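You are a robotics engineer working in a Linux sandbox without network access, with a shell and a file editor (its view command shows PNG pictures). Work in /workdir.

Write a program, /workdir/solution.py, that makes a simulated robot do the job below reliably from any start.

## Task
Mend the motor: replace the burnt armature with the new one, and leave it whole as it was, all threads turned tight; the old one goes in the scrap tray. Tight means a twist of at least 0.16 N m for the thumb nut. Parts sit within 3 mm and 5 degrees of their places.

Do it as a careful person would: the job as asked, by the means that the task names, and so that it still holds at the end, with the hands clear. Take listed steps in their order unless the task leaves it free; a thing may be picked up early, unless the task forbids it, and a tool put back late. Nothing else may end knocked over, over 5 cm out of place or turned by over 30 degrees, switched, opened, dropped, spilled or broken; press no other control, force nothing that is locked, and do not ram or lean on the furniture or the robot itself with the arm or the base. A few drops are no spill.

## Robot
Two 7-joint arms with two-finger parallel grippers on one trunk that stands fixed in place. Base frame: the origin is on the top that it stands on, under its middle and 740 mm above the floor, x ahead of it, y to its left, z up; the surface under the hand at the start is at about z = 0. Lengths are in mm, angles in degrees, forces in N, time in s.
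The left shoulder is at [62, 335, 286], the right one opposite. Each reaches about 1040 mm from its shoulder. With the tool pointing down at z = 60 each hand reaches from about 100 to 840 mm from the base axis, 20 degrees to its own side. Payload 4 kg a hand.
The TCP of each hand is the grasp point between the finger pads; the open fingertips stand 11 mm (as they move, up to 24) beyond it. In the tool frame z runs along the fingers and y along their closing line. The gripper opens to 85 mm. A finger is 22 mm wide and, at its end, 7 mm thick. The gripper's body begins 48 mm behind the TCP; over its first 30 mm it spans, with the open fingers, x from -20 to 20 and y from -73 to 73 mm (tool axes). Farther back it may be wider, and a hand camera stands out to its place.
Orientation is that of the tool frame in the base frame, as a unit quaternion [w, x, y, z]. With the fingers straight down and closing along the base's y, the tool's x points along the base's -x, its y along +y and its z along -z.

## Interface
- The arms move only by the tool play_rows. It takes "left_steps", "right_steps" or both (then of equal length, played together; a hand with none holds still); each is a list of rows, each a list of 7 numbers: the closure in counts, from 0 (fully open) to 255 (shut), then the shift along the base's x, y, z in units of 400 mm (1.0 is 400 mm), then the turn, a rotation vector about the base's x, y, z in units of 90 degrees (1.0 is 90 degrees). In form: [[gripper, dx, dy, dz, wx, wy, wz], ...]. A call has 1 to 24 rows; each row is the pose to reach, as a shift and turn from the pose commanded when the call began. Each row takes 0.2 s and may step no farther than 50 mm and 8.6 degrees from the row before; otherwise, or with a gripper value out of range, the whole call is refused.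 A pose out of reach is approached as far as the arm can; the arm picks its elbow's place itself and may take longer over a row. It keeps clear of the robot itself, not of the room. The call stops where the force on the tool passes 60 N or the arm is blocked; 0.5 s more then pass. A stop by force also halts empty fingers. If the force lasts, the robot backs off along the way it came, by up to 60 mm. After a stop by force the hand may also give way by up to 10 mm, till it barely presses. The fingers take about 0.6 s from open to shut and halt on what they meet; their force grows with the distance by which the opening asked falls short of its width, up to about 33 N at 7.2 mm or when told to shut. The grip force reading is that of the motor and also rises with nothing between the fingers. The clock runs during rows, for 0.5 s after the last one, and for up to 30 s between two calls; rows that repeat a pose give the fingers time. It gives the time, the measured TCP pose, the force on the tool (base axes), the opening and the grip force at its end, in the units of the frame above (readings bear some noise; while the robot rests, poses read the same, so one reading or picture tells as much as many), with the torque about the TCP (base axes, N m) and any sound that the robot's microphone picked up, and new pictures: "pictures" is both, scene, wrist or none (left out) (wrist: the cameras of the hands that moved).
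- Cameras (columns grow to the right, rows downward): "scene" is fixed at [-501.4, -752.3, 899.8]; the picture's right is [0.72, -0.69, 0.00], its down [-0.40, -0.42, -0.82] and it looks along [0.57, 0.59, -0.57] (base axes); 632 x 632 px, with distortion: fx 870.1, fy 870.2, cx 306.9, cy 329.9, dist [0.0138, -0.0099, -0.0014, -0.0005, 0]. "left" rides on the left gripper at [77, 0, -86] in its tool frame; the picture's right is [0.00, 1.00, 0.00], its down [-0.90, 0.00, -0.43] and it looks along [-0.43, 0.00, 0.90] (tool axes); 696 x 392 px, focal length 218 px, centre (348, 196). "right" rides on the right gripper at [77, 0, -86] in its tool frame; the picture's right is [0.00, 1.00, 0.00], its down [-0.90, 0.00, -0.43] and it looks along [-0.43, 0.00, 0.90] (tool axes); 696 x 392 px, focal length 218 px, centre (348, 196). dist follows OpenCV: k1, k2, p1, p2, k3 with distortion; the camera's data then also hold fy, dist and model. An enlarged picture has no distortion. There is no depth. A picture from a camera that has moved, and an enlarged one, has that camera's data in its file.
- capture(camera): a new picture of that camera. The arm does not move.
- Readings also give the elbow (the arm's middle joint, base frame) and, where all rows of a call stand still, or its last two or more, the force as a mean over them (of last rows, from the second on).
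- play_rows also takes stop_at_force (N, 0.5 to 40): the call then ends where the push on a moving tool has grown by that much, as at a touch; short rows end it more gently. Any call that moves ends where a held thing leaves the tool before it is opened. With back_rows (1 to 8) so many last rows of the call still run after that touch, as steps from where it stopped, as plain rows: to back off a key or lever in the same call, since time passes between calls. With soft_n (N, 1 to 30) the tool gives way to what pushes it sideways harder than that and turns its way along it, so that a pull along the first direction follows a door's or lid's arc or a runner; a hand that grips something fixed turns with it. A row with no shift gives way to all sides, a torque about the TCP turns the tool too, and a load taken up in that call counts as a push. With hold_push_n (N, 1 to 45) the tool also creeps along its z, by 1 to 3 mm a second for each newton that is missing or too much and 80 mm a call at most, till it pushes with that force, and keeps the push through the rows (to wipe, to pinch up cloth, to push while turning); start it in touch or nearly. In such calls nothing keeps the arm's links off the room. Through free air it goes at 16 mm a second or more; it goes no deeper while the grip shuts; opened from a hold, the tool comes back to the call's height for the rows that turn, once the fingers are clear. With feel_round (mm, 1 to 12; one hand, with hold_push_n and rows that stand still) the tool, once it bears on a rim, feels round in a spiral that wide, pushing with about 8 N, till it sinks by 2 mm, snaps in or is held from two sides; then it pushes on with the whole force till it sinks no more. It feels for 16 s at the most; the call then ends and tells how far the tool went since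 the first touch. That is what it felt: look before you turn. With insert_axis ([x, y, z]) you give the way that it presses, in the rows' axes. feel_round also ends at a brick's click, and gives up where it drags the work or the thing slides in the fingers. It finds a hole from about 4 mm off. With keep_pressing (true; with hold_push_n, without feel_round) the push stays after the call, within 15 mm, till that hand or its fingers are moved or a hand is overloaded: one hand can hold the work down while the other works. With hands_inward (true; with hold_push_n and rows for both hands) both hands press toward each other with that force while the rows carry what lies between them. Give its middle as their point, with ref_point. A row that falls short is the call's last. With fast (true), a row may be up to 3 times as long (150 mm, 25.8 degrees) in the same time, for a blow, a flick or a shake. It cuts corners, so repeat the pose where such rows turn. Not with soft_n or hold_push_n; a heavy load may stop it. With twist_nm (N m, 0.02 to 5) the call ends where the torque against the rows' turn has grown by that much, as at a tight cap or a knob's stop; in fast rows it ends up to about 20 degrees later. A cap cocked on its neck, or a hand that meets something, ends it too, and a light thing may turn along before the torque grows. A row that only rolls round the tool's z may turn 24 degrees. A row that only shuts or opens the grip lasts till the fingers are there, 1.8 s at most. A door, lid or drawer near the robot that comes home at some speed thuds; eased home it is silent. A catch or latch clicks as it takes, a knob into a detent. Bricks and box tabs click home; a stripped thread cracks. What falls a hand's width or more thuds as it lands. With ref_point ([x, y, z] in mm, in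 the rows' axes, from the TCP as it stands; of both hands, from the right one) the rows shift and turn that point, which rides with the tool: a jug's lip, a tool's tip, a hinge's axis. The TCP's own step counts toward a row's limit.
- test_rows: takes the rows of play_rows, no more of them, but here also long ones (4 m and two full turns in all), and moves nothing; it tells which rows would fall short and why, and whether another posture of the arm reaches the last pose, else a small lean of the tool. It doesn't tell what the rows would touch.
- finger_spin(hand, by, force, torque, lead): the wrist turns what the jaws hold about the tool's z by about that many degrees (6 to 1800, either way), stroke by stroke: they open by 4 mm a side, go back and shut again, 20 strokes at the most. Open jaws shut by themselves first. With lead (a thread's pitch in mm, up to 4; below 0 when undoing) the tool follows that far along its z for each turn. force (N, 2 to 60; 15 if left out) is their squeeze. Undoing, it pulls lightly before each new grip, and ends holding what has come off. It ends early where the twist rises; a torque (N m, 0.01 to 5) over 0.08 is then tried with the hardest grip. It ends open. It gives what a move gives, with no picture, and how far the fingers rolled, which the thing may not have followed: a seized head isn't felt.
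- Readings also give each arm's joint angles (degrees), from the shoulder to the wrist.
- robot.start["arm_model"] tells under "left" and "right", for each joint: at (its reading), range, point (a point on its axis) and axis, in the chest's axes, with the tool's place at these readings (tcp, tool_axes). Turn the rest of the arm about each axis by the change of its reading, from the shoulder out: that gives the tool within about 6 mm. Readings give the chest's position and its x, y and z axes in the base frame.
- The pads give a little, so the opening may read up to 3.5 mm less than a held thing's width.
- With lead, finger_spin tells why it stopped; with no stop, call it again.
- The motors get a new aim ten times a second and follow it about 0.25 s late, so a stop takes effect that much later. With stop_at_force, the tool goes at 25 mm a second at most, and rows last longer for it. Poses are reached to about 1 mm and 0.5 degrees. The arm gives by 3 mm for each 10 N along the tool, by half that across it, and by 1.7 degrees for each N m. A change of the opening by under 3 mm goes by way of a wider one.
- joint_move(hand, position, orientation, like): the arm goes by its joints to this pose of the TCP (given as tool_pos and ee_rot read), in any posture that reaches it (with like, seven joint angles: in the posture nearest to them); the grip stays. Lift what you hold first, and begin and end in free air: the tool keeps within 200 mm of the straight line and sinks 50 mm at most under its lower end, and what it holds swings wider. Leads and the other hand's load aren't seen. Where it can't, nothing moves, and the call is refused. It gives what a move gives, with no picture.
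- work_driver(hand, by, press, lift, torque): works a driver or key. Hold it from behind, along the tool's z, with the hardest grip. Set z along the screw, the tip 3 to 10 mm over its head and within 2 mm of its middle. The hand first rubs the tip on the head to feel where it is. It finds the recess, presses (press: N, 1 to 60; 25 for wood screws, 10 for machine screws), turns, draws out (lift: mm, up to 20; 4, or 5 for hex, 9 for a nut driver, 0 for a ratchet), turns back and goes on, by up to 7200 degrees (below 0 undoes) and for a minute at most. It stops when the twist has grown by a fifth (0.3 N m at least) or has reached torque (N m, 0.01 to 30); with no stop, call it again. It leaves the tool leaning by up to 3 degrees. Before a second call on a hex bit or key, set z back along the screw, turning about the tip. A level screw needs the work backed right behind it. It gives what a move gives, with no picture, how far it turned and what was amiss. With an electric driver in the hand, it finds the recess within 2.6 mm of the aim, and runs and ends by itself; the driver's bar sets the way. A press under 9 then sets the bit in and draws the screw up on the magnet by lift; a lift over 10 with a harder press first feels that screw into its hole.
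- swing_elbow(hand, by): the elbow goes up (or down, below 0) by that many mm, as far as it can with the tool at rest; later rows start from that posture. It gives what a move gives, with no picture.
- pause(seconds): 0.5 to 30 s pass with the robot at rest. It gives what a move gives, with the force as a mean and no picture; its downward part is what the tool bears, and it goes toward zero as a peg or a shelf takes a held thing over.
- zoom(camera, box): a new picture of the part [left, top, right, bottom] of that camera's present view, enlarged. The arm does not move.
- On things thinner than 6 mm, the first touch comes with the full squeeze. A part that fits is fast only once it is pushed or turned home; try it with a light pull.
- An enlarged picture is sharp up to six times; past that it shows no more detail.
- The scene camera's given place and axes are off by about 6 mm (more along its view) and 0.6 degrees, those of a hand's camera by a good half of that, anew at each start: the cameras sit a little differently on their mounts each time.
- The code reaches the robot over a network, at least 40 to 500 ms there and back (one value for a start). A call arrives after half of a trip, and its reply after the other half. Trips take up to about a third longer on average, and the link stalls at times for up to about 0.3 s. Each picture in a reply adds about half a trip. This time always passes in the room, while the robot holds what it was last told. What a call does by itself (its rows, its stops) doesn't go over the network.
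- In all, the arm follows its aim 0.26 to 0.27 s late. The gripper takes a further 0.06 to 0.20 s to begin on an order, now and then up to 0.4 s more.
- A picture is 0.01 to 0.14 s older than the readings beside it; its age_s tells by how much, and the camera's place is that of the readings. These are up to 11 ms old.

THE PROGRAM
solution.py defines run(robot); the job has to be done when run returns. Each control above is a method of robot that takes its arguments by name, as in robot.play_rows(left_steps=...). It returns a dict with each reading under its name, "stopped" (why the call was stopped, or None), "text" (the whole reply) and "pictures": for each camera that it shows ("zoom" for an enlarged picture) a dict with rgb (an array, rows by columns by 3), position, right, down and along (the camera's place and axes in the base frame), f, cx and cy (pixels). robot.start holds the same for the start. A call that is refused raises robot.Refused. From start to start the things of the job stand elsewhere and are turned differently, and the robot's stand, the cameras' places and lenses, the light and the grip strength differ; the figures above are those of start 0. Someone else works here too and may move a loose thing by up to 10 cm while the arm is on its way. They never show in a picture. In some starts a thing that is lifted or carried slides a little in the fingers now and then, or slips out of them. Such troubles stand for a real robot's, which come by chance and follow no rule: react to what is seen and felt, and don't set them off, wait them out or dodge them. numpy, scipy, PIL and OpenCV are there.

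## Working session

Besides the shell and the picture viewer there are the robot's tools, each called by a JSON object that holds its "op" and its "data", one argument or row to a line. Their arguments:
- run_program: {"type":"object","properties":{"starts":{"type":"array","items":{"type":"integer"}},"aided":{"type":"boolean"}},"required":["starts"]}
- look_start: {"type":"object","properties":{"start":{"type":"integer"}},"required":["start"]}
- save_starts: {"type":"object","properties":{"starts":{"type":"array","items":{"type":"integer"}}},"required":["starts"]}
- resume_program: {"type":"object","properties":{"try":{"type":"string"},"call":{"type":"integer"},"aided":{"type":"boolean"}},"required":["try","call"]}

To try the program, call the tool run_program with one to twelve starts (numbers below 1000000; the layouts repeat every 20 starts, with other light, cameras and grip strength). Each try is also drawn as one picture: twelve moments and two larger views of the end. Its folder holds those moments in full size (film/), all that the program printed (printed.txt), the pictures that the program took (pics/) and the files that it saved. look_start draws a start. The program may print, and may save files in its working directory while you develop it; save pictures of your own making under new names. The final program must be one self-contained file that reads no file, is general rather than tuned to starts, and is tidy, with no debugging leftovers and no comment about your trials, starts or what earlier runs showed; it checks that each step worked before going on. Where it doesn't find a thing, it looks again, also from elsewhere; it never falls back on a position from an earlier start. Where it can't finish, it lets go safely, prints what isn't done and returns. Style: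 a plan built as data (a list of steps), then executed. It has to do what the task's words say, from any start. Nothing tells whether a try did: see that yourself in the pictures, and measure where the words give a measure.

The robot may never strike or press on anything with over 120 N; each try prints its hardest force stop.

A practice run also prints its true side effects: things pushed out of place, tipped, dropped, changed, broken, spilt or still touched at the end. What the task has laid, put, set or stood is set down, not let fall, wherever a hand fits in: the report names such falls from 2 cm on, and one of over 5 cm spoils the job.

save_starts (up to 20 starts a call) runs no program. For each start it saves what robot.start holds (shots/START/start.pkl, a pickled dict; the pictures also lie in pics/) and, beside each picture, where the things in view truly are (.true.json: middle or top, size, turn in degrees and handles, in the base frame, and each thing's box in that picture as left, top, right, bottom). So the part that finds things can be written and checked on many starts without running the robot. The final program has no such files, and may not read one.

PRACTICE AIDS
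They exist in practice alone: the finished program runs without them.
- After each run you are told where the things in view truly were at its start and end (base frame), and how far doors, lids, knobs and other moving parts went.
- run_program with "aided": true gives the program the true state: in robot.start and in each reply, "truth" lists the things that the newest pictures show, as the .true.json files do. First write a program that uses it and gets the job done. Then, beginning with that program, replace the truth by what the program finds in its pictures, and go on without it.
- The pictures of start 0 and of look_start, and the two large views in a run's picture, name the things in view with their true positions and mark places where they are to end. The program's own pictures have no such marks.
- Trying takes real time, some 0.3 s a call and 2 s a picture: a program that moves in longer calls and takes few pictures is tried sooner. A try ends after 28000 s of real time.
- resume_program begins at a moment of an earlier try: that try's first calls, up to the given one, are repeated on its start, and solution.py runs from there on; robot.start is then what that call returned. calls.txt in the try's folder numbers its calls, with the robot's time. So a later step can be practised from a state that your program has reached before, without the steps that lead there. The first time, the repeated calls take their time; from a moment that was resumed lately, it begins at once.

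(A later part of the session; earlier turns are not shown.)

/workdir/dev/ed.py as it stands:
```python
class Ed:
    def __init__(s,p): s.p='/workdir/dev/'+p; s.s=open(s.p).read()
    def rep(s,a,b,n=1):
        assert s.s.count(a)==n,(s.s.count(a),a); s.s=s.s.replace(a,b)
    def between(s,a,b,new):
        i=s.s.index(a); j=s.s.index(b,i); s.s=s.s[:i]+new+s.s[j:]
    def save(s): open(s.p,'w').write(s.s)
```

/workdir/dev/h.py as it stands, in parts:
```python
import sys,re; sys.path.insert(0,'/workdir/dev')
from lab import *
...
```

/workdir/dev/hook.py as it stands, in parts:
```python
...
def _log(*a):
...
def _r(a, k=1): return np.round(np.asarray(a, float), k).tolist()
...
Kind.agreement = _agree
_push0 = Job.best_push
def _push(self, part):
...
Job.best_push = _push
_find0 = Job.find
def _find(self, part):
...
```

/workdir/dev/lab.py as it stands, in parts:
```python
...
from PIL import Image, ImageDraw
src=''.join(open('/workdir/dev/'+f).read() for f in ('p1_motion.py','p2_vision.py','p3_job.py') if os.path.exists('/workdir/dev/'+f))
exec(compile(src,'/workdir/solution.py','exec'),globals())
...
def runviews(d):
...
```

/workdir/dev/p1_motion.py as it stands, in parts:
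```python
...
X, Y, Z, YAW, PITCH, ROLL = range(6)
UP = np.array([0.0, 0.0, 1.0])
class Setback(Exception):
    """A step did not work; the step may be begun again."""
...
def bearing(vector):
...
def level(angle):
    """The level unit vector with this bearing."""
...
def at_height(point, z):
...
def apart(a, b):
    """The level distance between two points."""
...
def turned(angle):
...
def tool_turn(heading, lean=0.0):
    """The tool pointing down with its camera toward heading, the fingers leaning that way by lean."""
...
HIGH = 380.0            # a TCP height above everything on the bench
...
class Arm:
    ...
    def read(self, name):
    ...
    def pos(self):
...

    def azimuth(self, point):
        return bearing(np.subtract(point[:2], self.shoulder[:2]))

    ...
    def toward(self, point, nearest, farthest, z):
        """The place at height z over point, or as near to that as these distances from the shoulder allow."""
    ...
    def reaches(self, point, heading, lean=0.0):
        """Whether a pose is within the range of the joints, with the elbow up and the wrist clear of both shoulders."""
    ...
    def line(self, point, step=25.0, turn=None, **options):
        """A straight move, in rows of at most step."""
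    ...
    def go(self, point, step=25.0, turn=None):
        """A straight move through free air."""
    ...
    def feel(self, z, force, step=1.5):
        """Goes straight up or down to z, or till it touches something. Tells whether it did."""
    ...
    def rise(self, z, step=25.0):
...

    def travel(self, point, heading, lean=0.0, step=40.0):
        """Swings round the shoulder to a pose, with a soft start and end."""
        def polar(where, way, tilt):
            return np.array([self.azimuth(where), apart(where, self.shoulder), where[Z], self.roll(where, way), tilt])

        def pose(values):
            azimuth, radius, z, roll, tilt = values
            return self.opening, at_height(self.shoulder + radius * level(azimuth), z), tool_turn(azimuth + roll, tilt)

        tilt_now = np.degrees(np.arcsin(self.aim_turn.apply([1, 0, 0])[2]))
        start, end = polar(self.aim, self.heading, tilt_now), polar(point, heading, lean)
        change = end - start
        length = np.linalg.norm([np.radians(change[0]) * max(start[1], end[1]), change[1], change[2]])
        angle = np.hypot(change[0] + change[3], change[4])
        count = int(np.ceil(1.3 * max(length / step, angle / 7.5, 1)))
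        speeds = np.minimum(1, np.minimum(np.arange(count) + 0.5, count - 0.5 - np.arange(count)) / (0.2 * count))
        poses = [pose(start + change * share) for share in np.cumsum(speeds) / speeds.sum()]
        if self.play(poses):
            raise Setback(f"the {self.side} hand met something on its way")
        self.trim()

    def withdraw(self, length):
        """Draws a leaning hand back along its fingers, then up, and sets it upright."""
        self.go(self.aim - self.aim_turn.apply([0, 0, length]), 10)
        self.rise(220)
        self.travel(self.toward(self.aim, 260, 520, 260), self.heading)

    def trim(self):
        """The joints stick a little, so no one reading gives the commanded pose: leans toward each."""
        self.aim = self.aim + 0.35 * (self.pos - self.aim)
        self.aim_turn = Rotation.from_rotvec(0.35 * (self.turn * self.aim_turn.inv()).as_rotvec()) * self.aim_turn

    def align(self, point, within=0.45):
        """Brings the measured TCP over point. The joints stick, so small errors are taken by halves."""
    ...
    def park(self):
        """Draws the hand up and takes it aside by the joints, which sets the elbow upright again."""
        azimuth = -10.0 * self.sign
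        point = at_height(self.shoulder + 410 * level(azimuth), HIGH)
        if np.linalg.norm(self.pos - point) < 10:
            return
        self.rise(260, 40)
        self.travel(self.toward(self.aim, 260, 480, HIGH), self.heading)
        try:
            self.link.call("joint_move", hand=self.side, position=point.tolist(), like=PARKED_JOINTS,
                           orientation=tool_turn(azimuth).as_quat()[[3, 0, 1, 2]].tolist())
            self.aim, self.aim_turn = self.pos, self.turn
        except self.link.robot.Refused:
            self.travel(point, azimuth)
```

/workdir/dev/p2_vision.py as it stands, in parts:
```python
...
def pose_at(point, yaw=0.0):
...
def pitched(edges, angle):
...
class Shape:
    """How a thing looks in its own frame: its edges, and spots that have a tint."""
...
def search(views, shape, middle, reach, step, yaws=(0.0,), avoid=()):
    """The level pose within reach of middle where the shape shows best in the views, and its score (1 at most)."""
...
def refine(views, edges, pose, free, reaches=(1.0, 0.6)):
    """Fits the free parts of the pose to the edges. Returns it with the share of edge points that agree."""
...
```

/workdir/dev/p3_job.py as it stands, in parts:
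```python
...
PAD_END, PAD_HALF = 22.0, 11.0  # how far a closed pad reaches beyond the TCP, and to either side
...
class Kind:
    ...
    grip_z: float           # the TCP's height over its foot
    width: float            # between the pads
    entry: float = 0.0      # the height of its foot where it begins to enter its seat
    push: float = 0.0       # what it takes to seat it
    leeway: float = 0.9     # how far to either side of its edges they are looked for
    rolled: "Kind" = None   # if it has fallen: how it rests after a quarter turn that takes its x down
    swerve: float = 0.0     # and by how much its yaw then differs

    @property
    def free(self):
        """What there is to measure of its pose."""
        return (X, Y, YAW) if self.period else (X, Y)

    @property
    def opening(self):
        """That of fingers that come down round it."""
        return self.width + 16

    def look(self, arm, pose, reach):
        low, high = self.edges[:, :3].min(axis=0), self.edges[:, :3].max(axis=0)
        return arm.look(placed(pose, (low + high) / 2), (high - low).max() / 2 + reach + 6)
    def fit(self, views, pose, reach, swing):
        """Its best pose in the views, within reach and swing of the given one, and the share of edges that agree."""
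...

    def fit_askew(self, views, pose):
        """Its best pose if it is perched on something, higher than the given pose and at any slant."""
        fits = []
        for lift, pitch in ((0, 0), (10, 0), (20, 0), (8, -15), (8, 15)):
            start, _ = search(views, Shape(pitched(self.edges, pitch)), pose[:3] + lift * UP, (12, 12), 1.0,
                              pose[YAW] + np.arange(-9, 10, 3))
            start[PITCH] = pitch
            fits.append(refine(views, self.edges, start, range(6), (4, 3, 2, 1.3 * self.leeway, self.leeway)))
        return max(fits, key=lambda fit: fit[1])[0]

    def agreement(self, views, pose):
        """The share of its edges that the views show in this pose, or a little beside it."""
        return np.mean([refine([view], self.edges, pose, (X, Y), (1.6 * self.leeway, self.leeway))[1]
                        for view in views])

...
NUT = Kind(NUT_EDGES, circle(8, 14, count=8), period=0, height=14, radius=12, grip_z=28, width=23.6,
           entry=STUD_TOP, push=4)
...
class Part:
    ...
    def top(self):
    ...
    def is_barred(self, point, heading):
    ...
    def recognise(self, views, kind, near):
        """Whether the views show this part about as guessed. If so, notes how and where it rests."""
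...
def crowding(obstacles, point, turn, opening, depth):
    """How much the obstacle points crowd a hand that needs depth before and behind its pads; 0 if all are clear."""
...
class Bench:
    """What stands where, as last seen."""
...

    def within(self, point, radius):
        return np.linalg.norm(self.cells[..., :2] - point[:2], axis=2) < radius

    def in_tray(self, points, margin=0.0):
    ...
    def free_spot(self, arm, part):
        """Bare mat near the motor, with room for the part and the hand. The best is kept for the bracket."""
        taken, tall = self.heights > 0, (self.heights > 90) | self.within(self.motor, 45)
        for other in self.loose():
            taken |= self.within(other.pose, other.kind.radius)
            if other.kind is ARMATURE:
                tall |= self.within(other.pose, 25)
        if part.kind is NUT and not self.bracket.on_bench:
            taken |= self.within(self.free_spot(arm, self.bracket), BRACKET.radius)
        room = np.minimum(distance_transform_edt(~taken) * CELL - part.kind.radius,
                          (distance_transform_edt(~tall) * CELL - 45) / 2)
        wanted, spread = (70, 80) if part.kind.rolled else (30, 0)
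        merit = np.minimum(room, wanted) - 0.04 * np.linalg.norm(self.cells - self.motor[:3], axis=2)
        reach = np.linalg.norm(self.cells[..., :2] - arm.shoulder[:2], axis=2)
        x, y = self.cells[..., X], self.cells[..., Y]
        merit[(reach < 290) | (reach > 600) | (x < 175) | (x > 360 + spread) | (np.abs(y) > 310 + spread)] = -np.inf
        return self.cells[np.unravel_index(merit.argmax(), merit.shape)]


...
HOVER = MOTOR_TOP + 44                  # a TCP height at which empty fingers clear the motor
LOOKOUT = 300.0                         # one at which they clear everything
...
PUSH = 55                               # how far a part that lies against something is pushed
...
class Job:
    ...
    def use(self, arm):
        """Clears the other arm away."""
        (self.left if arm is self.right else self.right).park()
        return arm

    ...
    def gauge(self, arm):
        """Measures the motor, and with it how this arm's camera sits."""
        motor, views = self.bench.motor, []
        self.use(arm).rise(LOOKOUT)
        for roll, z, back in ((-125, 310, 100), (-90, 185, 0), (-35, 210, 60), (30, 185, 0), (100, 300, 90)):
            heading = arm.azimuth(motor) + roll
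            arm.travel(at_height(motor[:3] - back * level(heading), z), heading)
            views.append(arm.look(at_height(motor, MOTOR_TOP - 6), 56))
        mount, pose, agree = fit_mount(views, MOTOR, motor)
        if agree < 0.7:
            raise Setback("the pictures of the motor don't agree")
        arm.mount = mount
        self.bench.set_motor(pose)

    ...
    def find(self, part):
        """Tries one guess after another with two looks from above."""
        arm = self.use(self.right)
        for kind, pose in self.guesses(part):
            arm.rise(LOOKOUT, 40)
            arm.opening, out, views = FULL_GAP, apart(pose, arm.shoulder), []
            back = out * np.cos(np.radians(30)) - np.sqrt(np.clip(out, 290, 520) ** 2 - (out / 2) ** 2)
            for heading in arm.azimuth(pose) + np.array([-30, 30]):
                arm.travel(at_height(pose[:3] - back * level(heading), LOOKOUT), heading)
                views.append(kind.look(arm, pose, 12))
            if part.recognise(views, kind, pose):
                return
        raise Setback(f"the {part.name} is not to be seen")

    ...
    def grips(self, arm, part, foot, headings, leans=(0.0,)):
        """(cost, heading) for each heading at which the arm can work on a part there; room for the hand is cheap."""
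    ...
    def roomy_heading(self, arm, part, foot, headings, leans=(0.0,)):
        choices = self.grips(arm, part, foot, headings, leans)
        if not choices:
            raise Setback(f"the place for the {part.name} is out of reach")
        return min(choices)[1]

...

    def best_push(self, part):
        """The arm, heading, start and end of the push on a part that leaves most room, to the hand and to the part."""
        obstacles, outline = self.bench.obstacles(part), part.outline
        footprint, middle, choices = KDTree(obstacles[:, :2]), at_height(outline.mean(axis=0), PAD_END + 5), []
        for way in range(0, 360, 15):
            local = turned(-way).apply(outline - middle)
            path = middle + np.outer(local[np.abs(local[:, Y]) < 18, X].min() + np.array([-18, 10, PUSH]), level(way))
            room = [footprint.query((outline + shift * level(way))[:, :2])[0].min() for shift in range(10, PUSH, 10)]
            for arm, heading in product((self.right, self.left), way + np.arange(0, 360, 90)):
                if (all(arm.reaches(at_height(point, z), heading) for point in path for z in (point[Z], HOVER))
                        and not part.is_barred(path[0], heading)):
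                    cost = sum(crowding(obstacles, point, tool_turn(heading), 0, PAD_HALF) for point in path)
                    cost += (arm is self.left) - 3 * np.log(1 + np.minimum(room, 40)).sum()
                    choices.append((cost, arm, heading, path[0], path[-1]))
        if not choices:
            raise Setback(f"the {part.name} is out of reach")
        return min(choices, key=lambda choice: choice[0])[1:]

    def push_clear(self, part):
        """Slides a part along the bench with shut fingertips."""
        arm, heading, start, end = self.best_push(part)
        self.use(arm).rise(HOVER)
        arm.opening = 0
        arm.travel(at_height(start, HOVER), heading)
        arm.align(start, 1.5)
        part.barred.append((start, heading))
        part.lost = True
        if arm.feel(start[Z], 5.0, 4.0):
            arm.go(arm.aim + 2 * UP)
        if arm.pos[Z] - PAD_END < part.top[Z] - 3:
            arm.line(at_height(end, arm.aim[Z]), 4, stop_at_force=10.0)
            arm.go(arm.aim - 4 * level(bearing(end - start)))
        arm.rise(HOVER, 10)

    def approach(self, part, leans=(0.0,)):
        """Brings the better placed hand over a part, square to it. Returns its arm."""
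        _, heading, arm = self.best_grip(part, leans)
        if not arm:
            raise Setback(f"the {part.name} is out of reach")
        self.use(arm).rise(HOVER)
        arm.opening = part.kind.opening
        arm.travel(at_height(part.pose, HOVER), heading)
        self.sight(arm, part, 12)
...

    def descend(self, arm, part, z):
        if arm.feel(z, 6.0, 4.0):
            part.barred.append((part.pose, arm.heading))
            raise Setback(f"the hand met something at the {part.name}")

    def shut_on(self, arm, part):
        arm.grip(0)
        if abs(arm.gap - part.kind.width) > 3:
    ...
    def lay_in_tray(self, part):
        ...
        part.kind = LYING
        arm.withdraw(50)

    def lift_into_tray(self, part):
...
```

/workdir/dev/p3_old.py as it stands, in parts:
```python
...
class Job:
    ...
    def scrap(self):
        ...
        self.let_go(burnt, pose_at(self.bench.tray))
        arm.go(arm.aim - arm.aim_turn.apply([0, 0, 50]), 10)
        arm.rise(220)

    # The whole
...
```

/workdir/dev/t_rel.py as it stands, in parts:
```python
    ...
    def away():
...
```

View /tmp/o.png

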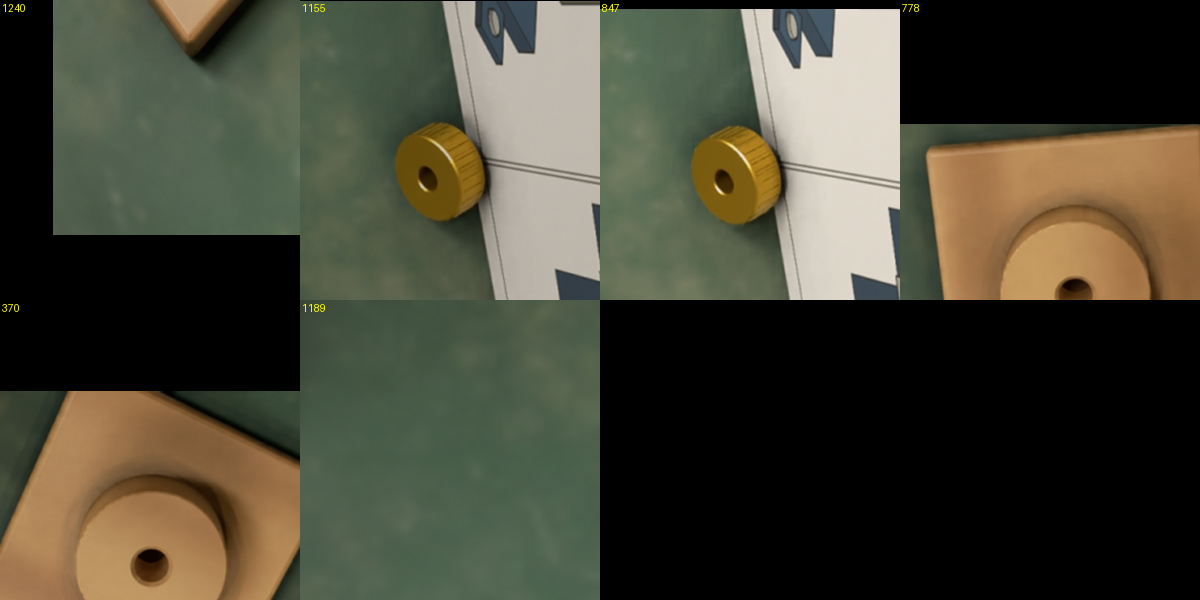

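```bash
cd /workdir; cat > /tmp/e.py <<'EOF'
import sys; sys.path.insert(0,'/workdir/dev')
from ed import Ed
e=Ed('p1_motion.py')
e.between('''    def travel(self''','''    def trim(self)''','''    def travel(self, point, heading, lean=0.0, step=40.0):
        """Goes to a pose with a soft start and end: round the shoulder where need be, rising early and sinking late."""
        def polar(where, way, tilt):
            return np.array([self.azimuth(where), apart(where, self.shoulder), self.roll(where, way), tilt])

        def pose(share):
            azimuth, _, roll, tilt = start + change * share
            radius = max(apart(self.aim + shift * share, self.shoulder), min(start[1], end[1], 300))
            z = self.aim[Z] + shift[Z] * (share ** 2 if shift[Z] < 0 else 1 - (1 - share) ** 2)
            return self.opening, at_height(self.shoulder + radius * level(azimuth), z), tool_turn(azimuth + roll, tilt)

        tilt_now = np.degrees(np.arcsin(self.aim_turn.apply([1, 0, 0])[2]))
        start, end = polar(self.aim, self.heading, tilt_now), polar(point, heading, lean)
        change, shift = end - start, point - self.aim
        length = np.linalg.norm([np.radians(change[0]) * max(start[1], end[1]), 1.3 * change[1], 1.6 * shift[Z]])
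        angle = np.hypot(change[0] + change[2], change[3])
        count = int(np.ceil(1.3 * max(length / step, angle / 7.5, 1)))
        speeds = np.minimum(1, np.minimum(np.arange(count) + 0.5, count - 0.5 - np.arange(count)) / (0.2 * count))
        if self.play([pose(share) for share in np.cumsum(speeds) / speeds.sum()]):
            raise Setback(f"the {self.side} hand met something on its way")
        self.trim()

    def climb(self, z):
        """Takes the hand up to z, upright, and to where the arm reaches that high."""
        if self.aim[Z] < z - 5:
            self.rise(220, 40)
            self.travel(self.toward(self.aim, 260, 500, z), self.heading)

''')
e.rep('''        self.rise(260, 40)
        self.travel(self.toward(self.aim, 260, 480, HIGH), self.heading)
''','''        self.climb(HIGH)
''')
e.rep('''    def azimuth(self, point):''','''    @property
    def elbow_has_sunk(self):
        return abs(self.read("joint angles")[2]) > 100

    def azimuth(self, point):''')
e.save()
e=Ed('p3_job.py')
e.rep('''        """Clears the other arm away."""
        (self.left if arm is self.right else self.right).park()
''','''        """Clears the other arm away, and readies this one."""
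        (self.left if arm is self.right else self.right).park()
        if arm.elbow_has_sunk:
            arm.park()
''')
e.rep("self.use(arm).rise(LOOKOUT)","self.use(arm).climb(LOOKOUT)")
e.rep("arm.rise(LOOKOUT, 40)","arm.climb(LOOKOUT)")
e.rep("        arm.withdraw(50)\n","        arm.go(arm.aim - arm.aim_turn.apply([0, 0, 50]), 10)\n        arm.climb(LOOKOUT)\n")
e.rep('''            arm.rise(HOVER, 10)

    def recover''','''            arm.rise(HOVER, 10)
            arm.climb(LOOKOUT)

    def recover''')
e.rep('''        if arm.feel(z, 6.0, 4.0):
            part.barred.append((part.pose, arm.heading))
            raise Setback(f"the hand met something at the {part.name}")
''','''        part.barred.append((part.pose, arm.heading))
        if arm.feel(z, 6.0, 4.0):
            raise Setback(f"the hand met something at the {part.name}")
        part.barred.pop()
''')
e.rep('''            part.barred.append((part.pose, arm.heading))
            part.lost = True
            raise Setback(f"the fingers closed''','''            if arm.gap > 3:
                part.barred.append((part.pose, arm.heading))
            part.lost = True
            raise Setback(f"the fingers closed''')
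e.rep("        choices = self.grips(arm, part, foot, headings, leans)\n","        choices = self.grips(arm, part, foot, headings, leans) or self.grips(arm, part, foot, headings)\n")
e.between('''        wanted, spread =''','''        return self.cells[np.unravel''','''        wanted, spread, handy = (70, 80, 460) if part.kind.rolled else (30, 0, 600)
        x, y, reach = self.cells[..., X], self.cells[..., Y], self.distances(arm.shoulder)
        merit = np.minimum(room, wanted) - 0.04 * self.distances(self.motor) - 0.3 * np.maximum(reach - handy, 0)
        merit[(reach < 290) | (reach > 600) | (x < 175) | (x > 360 + spread) | (np.abs(y) > 310 + spread)] = -np.inf
''')
e.rep('''    def within(self, point, radius):
        return np.linalg.norm(self.cells[..., :2] - point[:2], axis=2) < radius
''','''    def distances(self, point):
        return np.linalg.norm(self.cells[..., :2] - point[:2], axis=2)

    def within(self, point, radius):
        return self.distances(point) < radius
''')
e.between("    def fit_askew","    def agreement",'''    def fit_askew(self, views, pose):
        """Its best pose if it is perched on something, higher than the given pose and at any slant."""
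        slant, fits = np.degrees(np.arctan(13 / self.radius)), []
        yaws = pose[YAW] + (np.arange(-9, 10, 3) if self.period else np.arange(0, 180, 20))
        for lift, pitch in ((0, 0), (10, 0), (20, 0), (6, -slant), (6, slant)):
            start, _ = search(views, Shape(pitched(self.edges, pitch)), pose[:3] + lift * UP, (14, 14), 1.0, yaws)
            start[PITCH] = pitch
            fits.append(refine(views, self.edges, start, range(6), (4, 3, 2, 1.3 * self.leeway, self.leeway)))
        return max(fits, key=lambda fit: fit[1])[0]

''')
e.between("    def best_push(self","    def approach(",'''    def pushes(self, part):
        """(cost, arm, heading, lean, start, end) for each push on a part; room for the hand and the part is cheap."""
        obstacles, outline = self.bench.obstacles(part), part.outline
        footprint, middle = KDTree(obstacles[:, :2]), at_height(outline.mean(axis=0), 6)
        for way in range(0, 360, 15):
            local = turned(-way).apply(outline - middle)
            tips = middle + np.outer(local[np.abs(local[:, Y]) < 18, X].min() + np.array([-18, 10, PUSH]), level(way))
            room = [footprint.query((outline + shift * level(way))[:, :2])[0].min() for shift in range(10, PUSH, 10)]
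            out = apart(middle + PUSH * level(way), self.right.shoulder)
            gain = 3 * np.log(1 + np.minimum(room, 40)).sum() - abs(out - np.clip(out, 280, 600)) / 4
            for arm, heading, lean in product((self.right, self.left), way + np.arange(0, 360, 90), (0, -20, 20)):
                turn = tool_turn(heading, lean)
                path = tips - turn.apply([0, 0, PAD_END])
                if (all(arm.reaches(point, heading, lean) for point in (*path, at_height(path[0], HOVER)))
                        and not part.is_barred(path[0], heading)):
                    cost = sum(crowding(obstacles, point, turn, 0, PAD_HALF) for point in path)
                    yield cost + (arm is self.left) + bool(lean) - gain, arm, heading, lean, path[0], path[-1]

    def push_clear(self, part):
        """Slides a part along the bench with shut fingertips."""
        best = min(self.pushes(part), key=lambda push: push[0], default=None)
        if not best:
            raise Setback(f"the {part.name} is out of reach")
        _, arm, heading, lean, start, end = best
        part.barred.append((start, heading))
        part.lost = True
        self.use(arm).rise(HOVER)
        arm.opening = 0
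        arm.travel(at_height(start, HOVER), heading, lean)
        arm.align(start, 1.5)
        if arm.feel(start[Z], 5.0, 4.0):
            arm.go(arm.aim + 2 * UP)
        if arm.pos[Z] - PAD_END < part.top[Z] - 3:
            arm.line(at_height(end, arm.aim[Z]), 4, stop_at_force=10.0)
            arm.go(arm.aim - 4 * level(bearing(end - start)))
        arm.rise(HOVER, 10)

''')
e.save()
e=Ed('hook.py')
e.between("_push0 = Job.best_push","_find0 = Job.find",'''_push0 = Job.pushes
def _push(self, part):
    r = list(_push0(self, part))
    if r: b = min(r, key=lambda p: p[0]); _log("   push", round(b[0], 1), b[1].side, b[2], b[3], _r(b[4]), _r(b[5]))
    return r
Job.pushes = _push
''')
e.save()
EOF
python3 /tmp/e.py
cat > /tmp/b.py <<'EOF'
exec(open('/workdir/dev/h.py').read())
# random travel check: row limits and bulge
rng=np.random.default_rng(0); worst=[0,0,0]
class T(Arm):
    def __init__(s): s.side='right'; s.shoulder=np.array([62,-335,286.]); s.opening=0
    def play(s,poses): s.p=poses
    def trim(s): pass
for i in range(3000):
    a=T(); pt=lambda: at_height(a.shoulder+rng.uniform(200,660)*level(rng.uniform(-20,100)),rng.choice([190,190,300,340,380,274]))
    a.aim=pt(); a.aim_turn=tool_turn(a.azimuth(a.aim)+rng.uniform(-140,140)*rng.integers(2)); q=pt()
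    if i%3==0: q=a.aim*[1,1,0]+[rng.uniform(-30,30),rng.uniform(-30,30),q[2]]
    a.travel(q,a.azimuth(q)+rng.uniform(-140,140)*rng.integers(2),rng.choice([0,0,22]))
    P=np.array([a.aim]+[p[1] for p in a.p]); R=[a.aim_turn]+[p[2] for p in a.p]
    worst=np.maximum(worst,[np.linalg.norm(np.diff(P,axis=0),axis=1).max(),max(np.degrees((r*s.inv()).magnitude()) for r,s in zip(R,R[1:])),P[:,0].max()-max(P[0,0],P[-1,0],362)])
    assert np.allclose(P[-1],q,atol=1e-6)
print(worst)
vs={v.n:v for v in runviews('/workdir/runs/048_start122')}
b=Bench(); p=b.nuts[0]
import time
for ns in ((315,317),(320,322),(337,339)):
    if all(n in vs for n in ns): t=time.time(); print(p.recognise([vs[n] for n in ns],NUT,pose_at([419,-16.5,0],90)),p.pose,time.time()-t)
EOF
python3 /tmp/b.py
```

```text
[39.99  7.21 41.46]
False None 1.1634418964385986
False None 0.9543466567993164
False None 0.9469308853149414
```

```bash
cd /workdir && ls && cat dev/build.sh && wc -l dev/p1_motion.py dev/p2_vision.py dev/p3_job.py
```

```text
__pycache__
dev
pics
runs
shots
solution.py
start0
#!/bin/bash
cd /workdir && cat dev/p1_motion.py dev/p2_vision.py dev/p3_job.py "$@" > solution.py && python3 -m py_compile solution.py && wc -l solution.py
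  288 dev/p1_motion.py
  243 dev/p2_vision.py
  888 dev/p3_job.py
 1419 total
```

```bash
cd /workdir && cat dev/p1_motion.py
```

```text
"""Mend the motor: swap the burnt armature for the new one and close the motor up again.

Lengths are in mm, angles in degrees, forces in N, twists in N m, all in the base frame.
"""
from dataclasses import dataclass, field
from functools import partial
from itertools import product
from typing import Callable

import cv2
import numpy as np
from scipy.ndimage import distance_transform_edt
from scipy.optimize import least_squares
from scipy.spatial import KDTree
from scipy.spatial.transform import Rotation

X, Y, Z, YAW, PITCH, ROLL = range(6)
UP = np.array([0.0, 0.0, 1.0])


class Setback(Exception):
    """A step did not work; the step may be begun again."""


def wrap(angle, period=360.0):
    """The smallest turn that does the same as angle to a thing that looks the same after each period."""
    return (angle + period / 2) % period - period / 2


def bearing(vector):
    return float(np.degrees(np.arctan2(vector[1], vector[0])))


def level(angle):
    """The level unit vector with this bearing."""
    return np.array([np.cos(np.radians(angle)), np.sin(np.radians(angle)), 0.0])


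def at_height(point, z):
    return np.array([point[0], point[1], z], float)


def apart(a, b):
    """The level distance between two points."""
    return float(np.hypot(a[0] - b[0], a[1] - b[1]))


def turned(angle):
    return Rotation.from_euler("z", angle, degrees=True)


def tool_turn(heading, lean=0.0):
    """The tool pointing down with its camera toward heading, the fingers leaning that way by lean."""
    cos, sin = np.cos(np.radians(lean)), np.sin(np.radians(lean))
    x, z = cos * level(heading) + sin * UP, sin * level(heading) - cos * UP
    return Rotation.from_matrix(np.column_stack([x, np.cross(z, x), z]))


def in_camera(points, tcp, tool_axes, mount):
    """The points in the axes (right, down, along) of a camera; mount is its place and rotation vector on the tool."""
    return ((points - tcp) @ tool_axes - mount[:3]) @ Rotation.from_rotvec(mount[3:], degrees=True).as_matrix()


# ---------------------------------------------------------------------------------------------
# The arms
# ---------------------------------------------------------------------------------------------

UPPER_ARM, FOREARM, WRIST_TO_TCP = 420.8, 314.3, 309.5
FULL_GAP = 85.0
BEND_RANGE = 110.0      # how far the wrist is bent
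ROLL_RANGE = 140.0      # how far the last joint is used, either way
ROLL_STEP = 12.0        # per row; the last joint does this alone, faster rolls swing the elbow
HIGH = 380.0            # a TCP height above everything on the bench
PARKED_JOINTS = [-10.0, 13.0, 0.0, 78.0, 0.0, 89.0, 0.0]


class Link:
    """The robot with its newest readings."""

    def __init__(self, robot):
        self.robot = robot
        self.reading = robot.start

    def call(self, control, **arguments):
        reply = getattr(self.robot, control)(**arguments)
        if "left_tool_pos" in reply:
            self.reading = reply
        return reply


class Arm:
    """One arm, moved by absolute poses. aim and aim_turn follow the pose that is commanded."""

    def __init__(self, link, side):
        self.link, self.side = link, side
        self.sign = 1.0 if side == "right" else -1.0
        points = np.array(link.robot.start["arm_model"][side]["point"], float)
        self.shoulder = at_height(points[0], points[1][2]) + link.reading["chest position"]
        self.opening = self.gap
        self.aim, self.aim_turn = self.pos, self.turn
        self.camera = link.robot.start["pictures"][side]
        axes = Rotation.from_matrix(np.transpose([self.camera[name] for name in ("right", "down", "along")]))
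        self.mount = np.append(self.turn.inv().apply(self.camera["position"] - self.pos),
                               (self.turn.inv() * axes).as_rotvec(degrees=True))

    def read(self, name):
        return np.array(self.link.reading[f"{self.side}_{name}"], float)

    @property
    def pos(self):
        return self.read("tool_pos")

    @property
    def turn(self):
        return Rotation.from_quat(self.read("ee_rot")[[1, 2, 3, 0]])

    @property
    def gap(self):
        return float(self.read("finger_gap"))

    @property
    def force(self):
        mean = f"{self.side}_mean force" in self.link.reading
        return self.read("mean force" if mean else "contact_force")

    @property
    def heading(self):
        return bearing(self.aim_turn.apply([0, 1, 0])) + 90.0

    @property
    def elbow_has_sunk(self):
        return abs(self.read("joint angles")[2]) > 100

    def azimuth(self, point):
        return bearing(np.subtract(point[:2], self.shoulder[:2]))

    def roll(self, point, heading):
        """About how far the last joint is from its middle in this pose."""
        return wrap(heading - self.azimuth(point))

    def toward(self, point, nearest, farthest, z):
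        """The place at height z over point, or as near to that as these distances from the shoulder allow."""
        out = np.clip(apart(point, self.shoulder), nearest, farthest)
        return at_height(self.shoulder + out * level(self.azimuth(point)), z)

    def reaches(self, point, heading, lean=0.0):
        """Whether a pose is within the range of the joints, with the elbow up and the wrist clear of both shoulders."""
        fingers = tool_turn(heading, lean).apply([0, 0, 1])
        wrist = point - WRIST_TO_TCP * fingers
        span = np.linalg.norm(wrist - self.shoulder)
        if not 268 < span < 712 or apart(wrist, self.shoulder) < 190 or apart(wrist, self.shoulder * [1, -1, 1]) < 150:
            return False
        slope = (np.arcsin((wrist - self.shoulder)[Z] / span)
                 - np.arccos((span ** 2 + FOREARM ** 2 - UPPER_ARM ** 2) / (2 * span * FOREARM)))
        forearm = np.cos(slope) * level(self.azimuth(wrist)) + np.sin(slope) * UP
        return np.degrees(np.arccos(forearm @ fingers)) < BEND_RANGE and abs(self.roll(wrist, heading)) <= ROLL_RANGE

    def play(self, poses, **options):
        """Plays (opening, position, turn) rows. Returns why they were stopped, or None."""
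        for first in range(0, len(poses), 24):
            part = poses[first:first + 24]
            rows, before = [], np.zeros(3)
            for opening, point, turn in part:
                swing = (turn * self.aim_turn.inv()).as_rotvec(degrees=True)
                if np.linalg.norm(swing - before) > 180:
                    swing *= 1 - 360 / np.linalg.norm(swing)
                before = swing
                rows.append([float(np.clip(255 * (1 - opening / FULL_GAP), 0, 255)),
                             *((point - self.aim) / 400).tolist(), *(swing / 90).tolist()])
            reply = self.link.call("play_rows", **{f"{self.side}_steps": rows}, **options)
            self.opening, end, end_turn = part[-1]
            stopped = reply["stopped"]
            fell_short = "out of reach" in reply["text"] and np.linalg.norm(self.pos - end) > 3
            if stopped and "on the row's line" in stopped:
                way = (end - self.aim) / max(np.linalg.norm(end - self.aim), 1e-9)
                self.aim = self.aim + way * (way @ (self.pos - self.aim))
                if (end_turn * self.aim_turn.inv()).magnitude() > 1e-3:
                    self.aim_turn = self.turn
            elif stopped or fell_short or "hold_push_n" in options:
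                self.aim, self.aim_turn = self.pos, self.turn
            else:
                self.aim, self.aim_turn = end, end_turn
            if stopped and "left the tool" in stopped:
                raise Setback(f"what the {self.side} hand held has slipped out")
            if fell_short and not stopped:
                raise Setback(f"the {self.side} arm fell short of its aim")
            if stopped:
                return stopped
        return None

    def line(self, point, step=25.0, turn=None, **options):
        """A straight move, in rows of at most step."""
        point, start, start_turn = np.asarray(point, float), self.aim, self.aim_turn
        swing = np.zeros(3) if turn is None else (turn * start_turn.inv()).as_rotvec()
        count = max(np.linalg.norm(point - start) / step, np.degrees(np.linalg.norm(swing)) / 6, 1)
        shares = np.linspace(0, 1, int(np.ceil(count)) + 1)[1:]
        return self.play([(self.opening, start + (point - start) * share,
                           Rotation.from_rotvec(swing * share) * start_turn) for share in shares], **options)

    def go(self, point, step=25.0, turn=None):
        """A straight move through free air."""
        if self.line(point, step, turn):
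            raise Setback(f"the {self.side} hand met something on its way")

    def feel(self, z, force, step=1.5):
        """Goes straight up or down to z, or till it touches something. Tells whether it did."""
        return bool(self.line(at_height(self.aim, z), step, stop_at_force=force))

    def rise(self, z, step=25.0):
        if self.aim[Z] < z:
            self.go(at_height(self.aim, z), step)

    def travel(self, point, heading, lean=0.0, step=40.0):
        """Goes to a pose with a soft start and end: round the shoulder where need be, rising early and sinking late."""
        def polar(where, way, tilt):
            return np.array([self.azimuth(where), apart(where, self.shoulder), self.roll(where, way), tilt])

        def pose(share):
            azimuth, _, roll, tilt = start + change * share
            radius = max(apart(self.aim + shift * share, self.shoulder), min(start[1], end[1], 300))
            z = self.aim[Z] + shift[Z] * (share ** 2 if shift[Z] < 0 else 1 - (1 - share) ** 2)
            return self.opening, at_height(self.shoulder + radius * level(azimuth), z), tool_turn(azimuth + roll, tilt)

        tilt_now = np.degrees(np.arcsin(self.aim_turn.apply([1, 0, 0])[2]))
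        start, end = polar(self.aim, self.heading, tilt_now), polar(point, heading, lean)
        change, shift = end - start, point - self.aim
        length = np.linalg.norm([np.radians(change[0]) * max(start[1], end[1]), 1.3 * change[1], 1.6 * shift[Z]])
        angle = np.hypot(change[0] + change[2], change[3])
        count = int(np.ceil(1.3 * max(length / step, angle / 7.5, 1)))
        speeds = np.minimum(1, np.minimum(np.arange(count) + 0.5, count - 0.5 - np.arange(count)) / (0.2 * count))
        if self.play([pose(share) for share in np.cumsum(speeds) / speeds.sum()]):
            raise Setback(f"the {self.side} hand met something on its way")
        self.trim()

    def climb(self, z):
        """Takes the hand up to z, upright, and to where the arm reaches that high."""
        if self.aim[Z] < z - 5:
            self.rise(220, 40)
            self.travel(self.toward(self.aim, 260, 500, z), self.heading)

    def trim(self):
        """The joints stick a little, so no one reading gives the commanded pose: leans toward each."""
        self.aim = self.aim + 0.35 * (self.pos - self.aim)
        self.aim_turn = Rotation.from_rotvec(0.35 * (self.turn * self.aim_turn.inv()).as_rotvec()) * self.aim_turn

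    def align(self, point, within=0.45):
        """Brings the measured TCP over point. The joints stick, so small errors are taken by halves."""
        for _ in range(5):
            miss = apart(self.pos, point)
            if miss < within:
                break
            self.go(self.aim + at_height(point - self.pos, 0) * max(0.5, 1 - 0.5 / miss), 5)
        self.aim = at_height(self.pos, self.aim[Z])

    def grip(self, opening):
        self.play([(opening, self.aim, self.aim_turn)])

    def rolling(self, opening, roll, lift=0.0):
        """The rows that turn the last joint to roll on the spot, rising by lift meanwhile."""
        start = self.roll(self.aim, self.heading)
        shares = np.linspace(0, 1, int(np.ceil(abs(roll - start) / ROLL_STEP)) + 1)[1:]
        return [(opening, self.aim + lift * share * UP, turned((roll - start) * share) * self.aim_turn)
                for share in shares]

    def look(self, point, radius):
        """An enlarged picture of what lies within radius of point."""
        local = in_camera(point, self.pos, self.turn.as_matrix(), self.mount)
        size = np.array(self.camera["rgb"].shape[1::-1])
        middle = self.camera["f"] * local[:2] / local[Z] + [self.camera["cx"], self.camera["cy"]]
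        half = max(self.camera["f"] * radius * np.linalg.norm(local) / local[Z] ** 2, 25)
        middle = np.clip(middle, 10, size - 10)
        box = np.append(np.maximum(middle - half, 0), np.minimum(middle + half, size))
        reply = self.link.call("zoom", camera=self.side, box=[int(edge) for edge in box])
        return View(reply["pictures"]["zoom"], self)

    def park(self):
        """Draws the hand up and takes it aside by the joints, which sets the elbow upright again."""
        azimuth = -10.0 * self.sign
        point = at_height(self.shoulder + 410 * level(azimuth), HIGH)
        if np.linalg.norm(self.pos - point) < 10:
            return
        self.climb(HIGH)
        try:
            self.link.call("joint_move", hand=self.side, position=point.tolist(), like=PARKED_JOINTS,
                           orientation=tool_turn(azimuth).as_quat()[[3, 0, 1, 2]].tolist())
            self.aim, self.aim_turn = self.pos, self.turn
        except self.link.robot.Refused:
            self.travel(point, azimuth)
```

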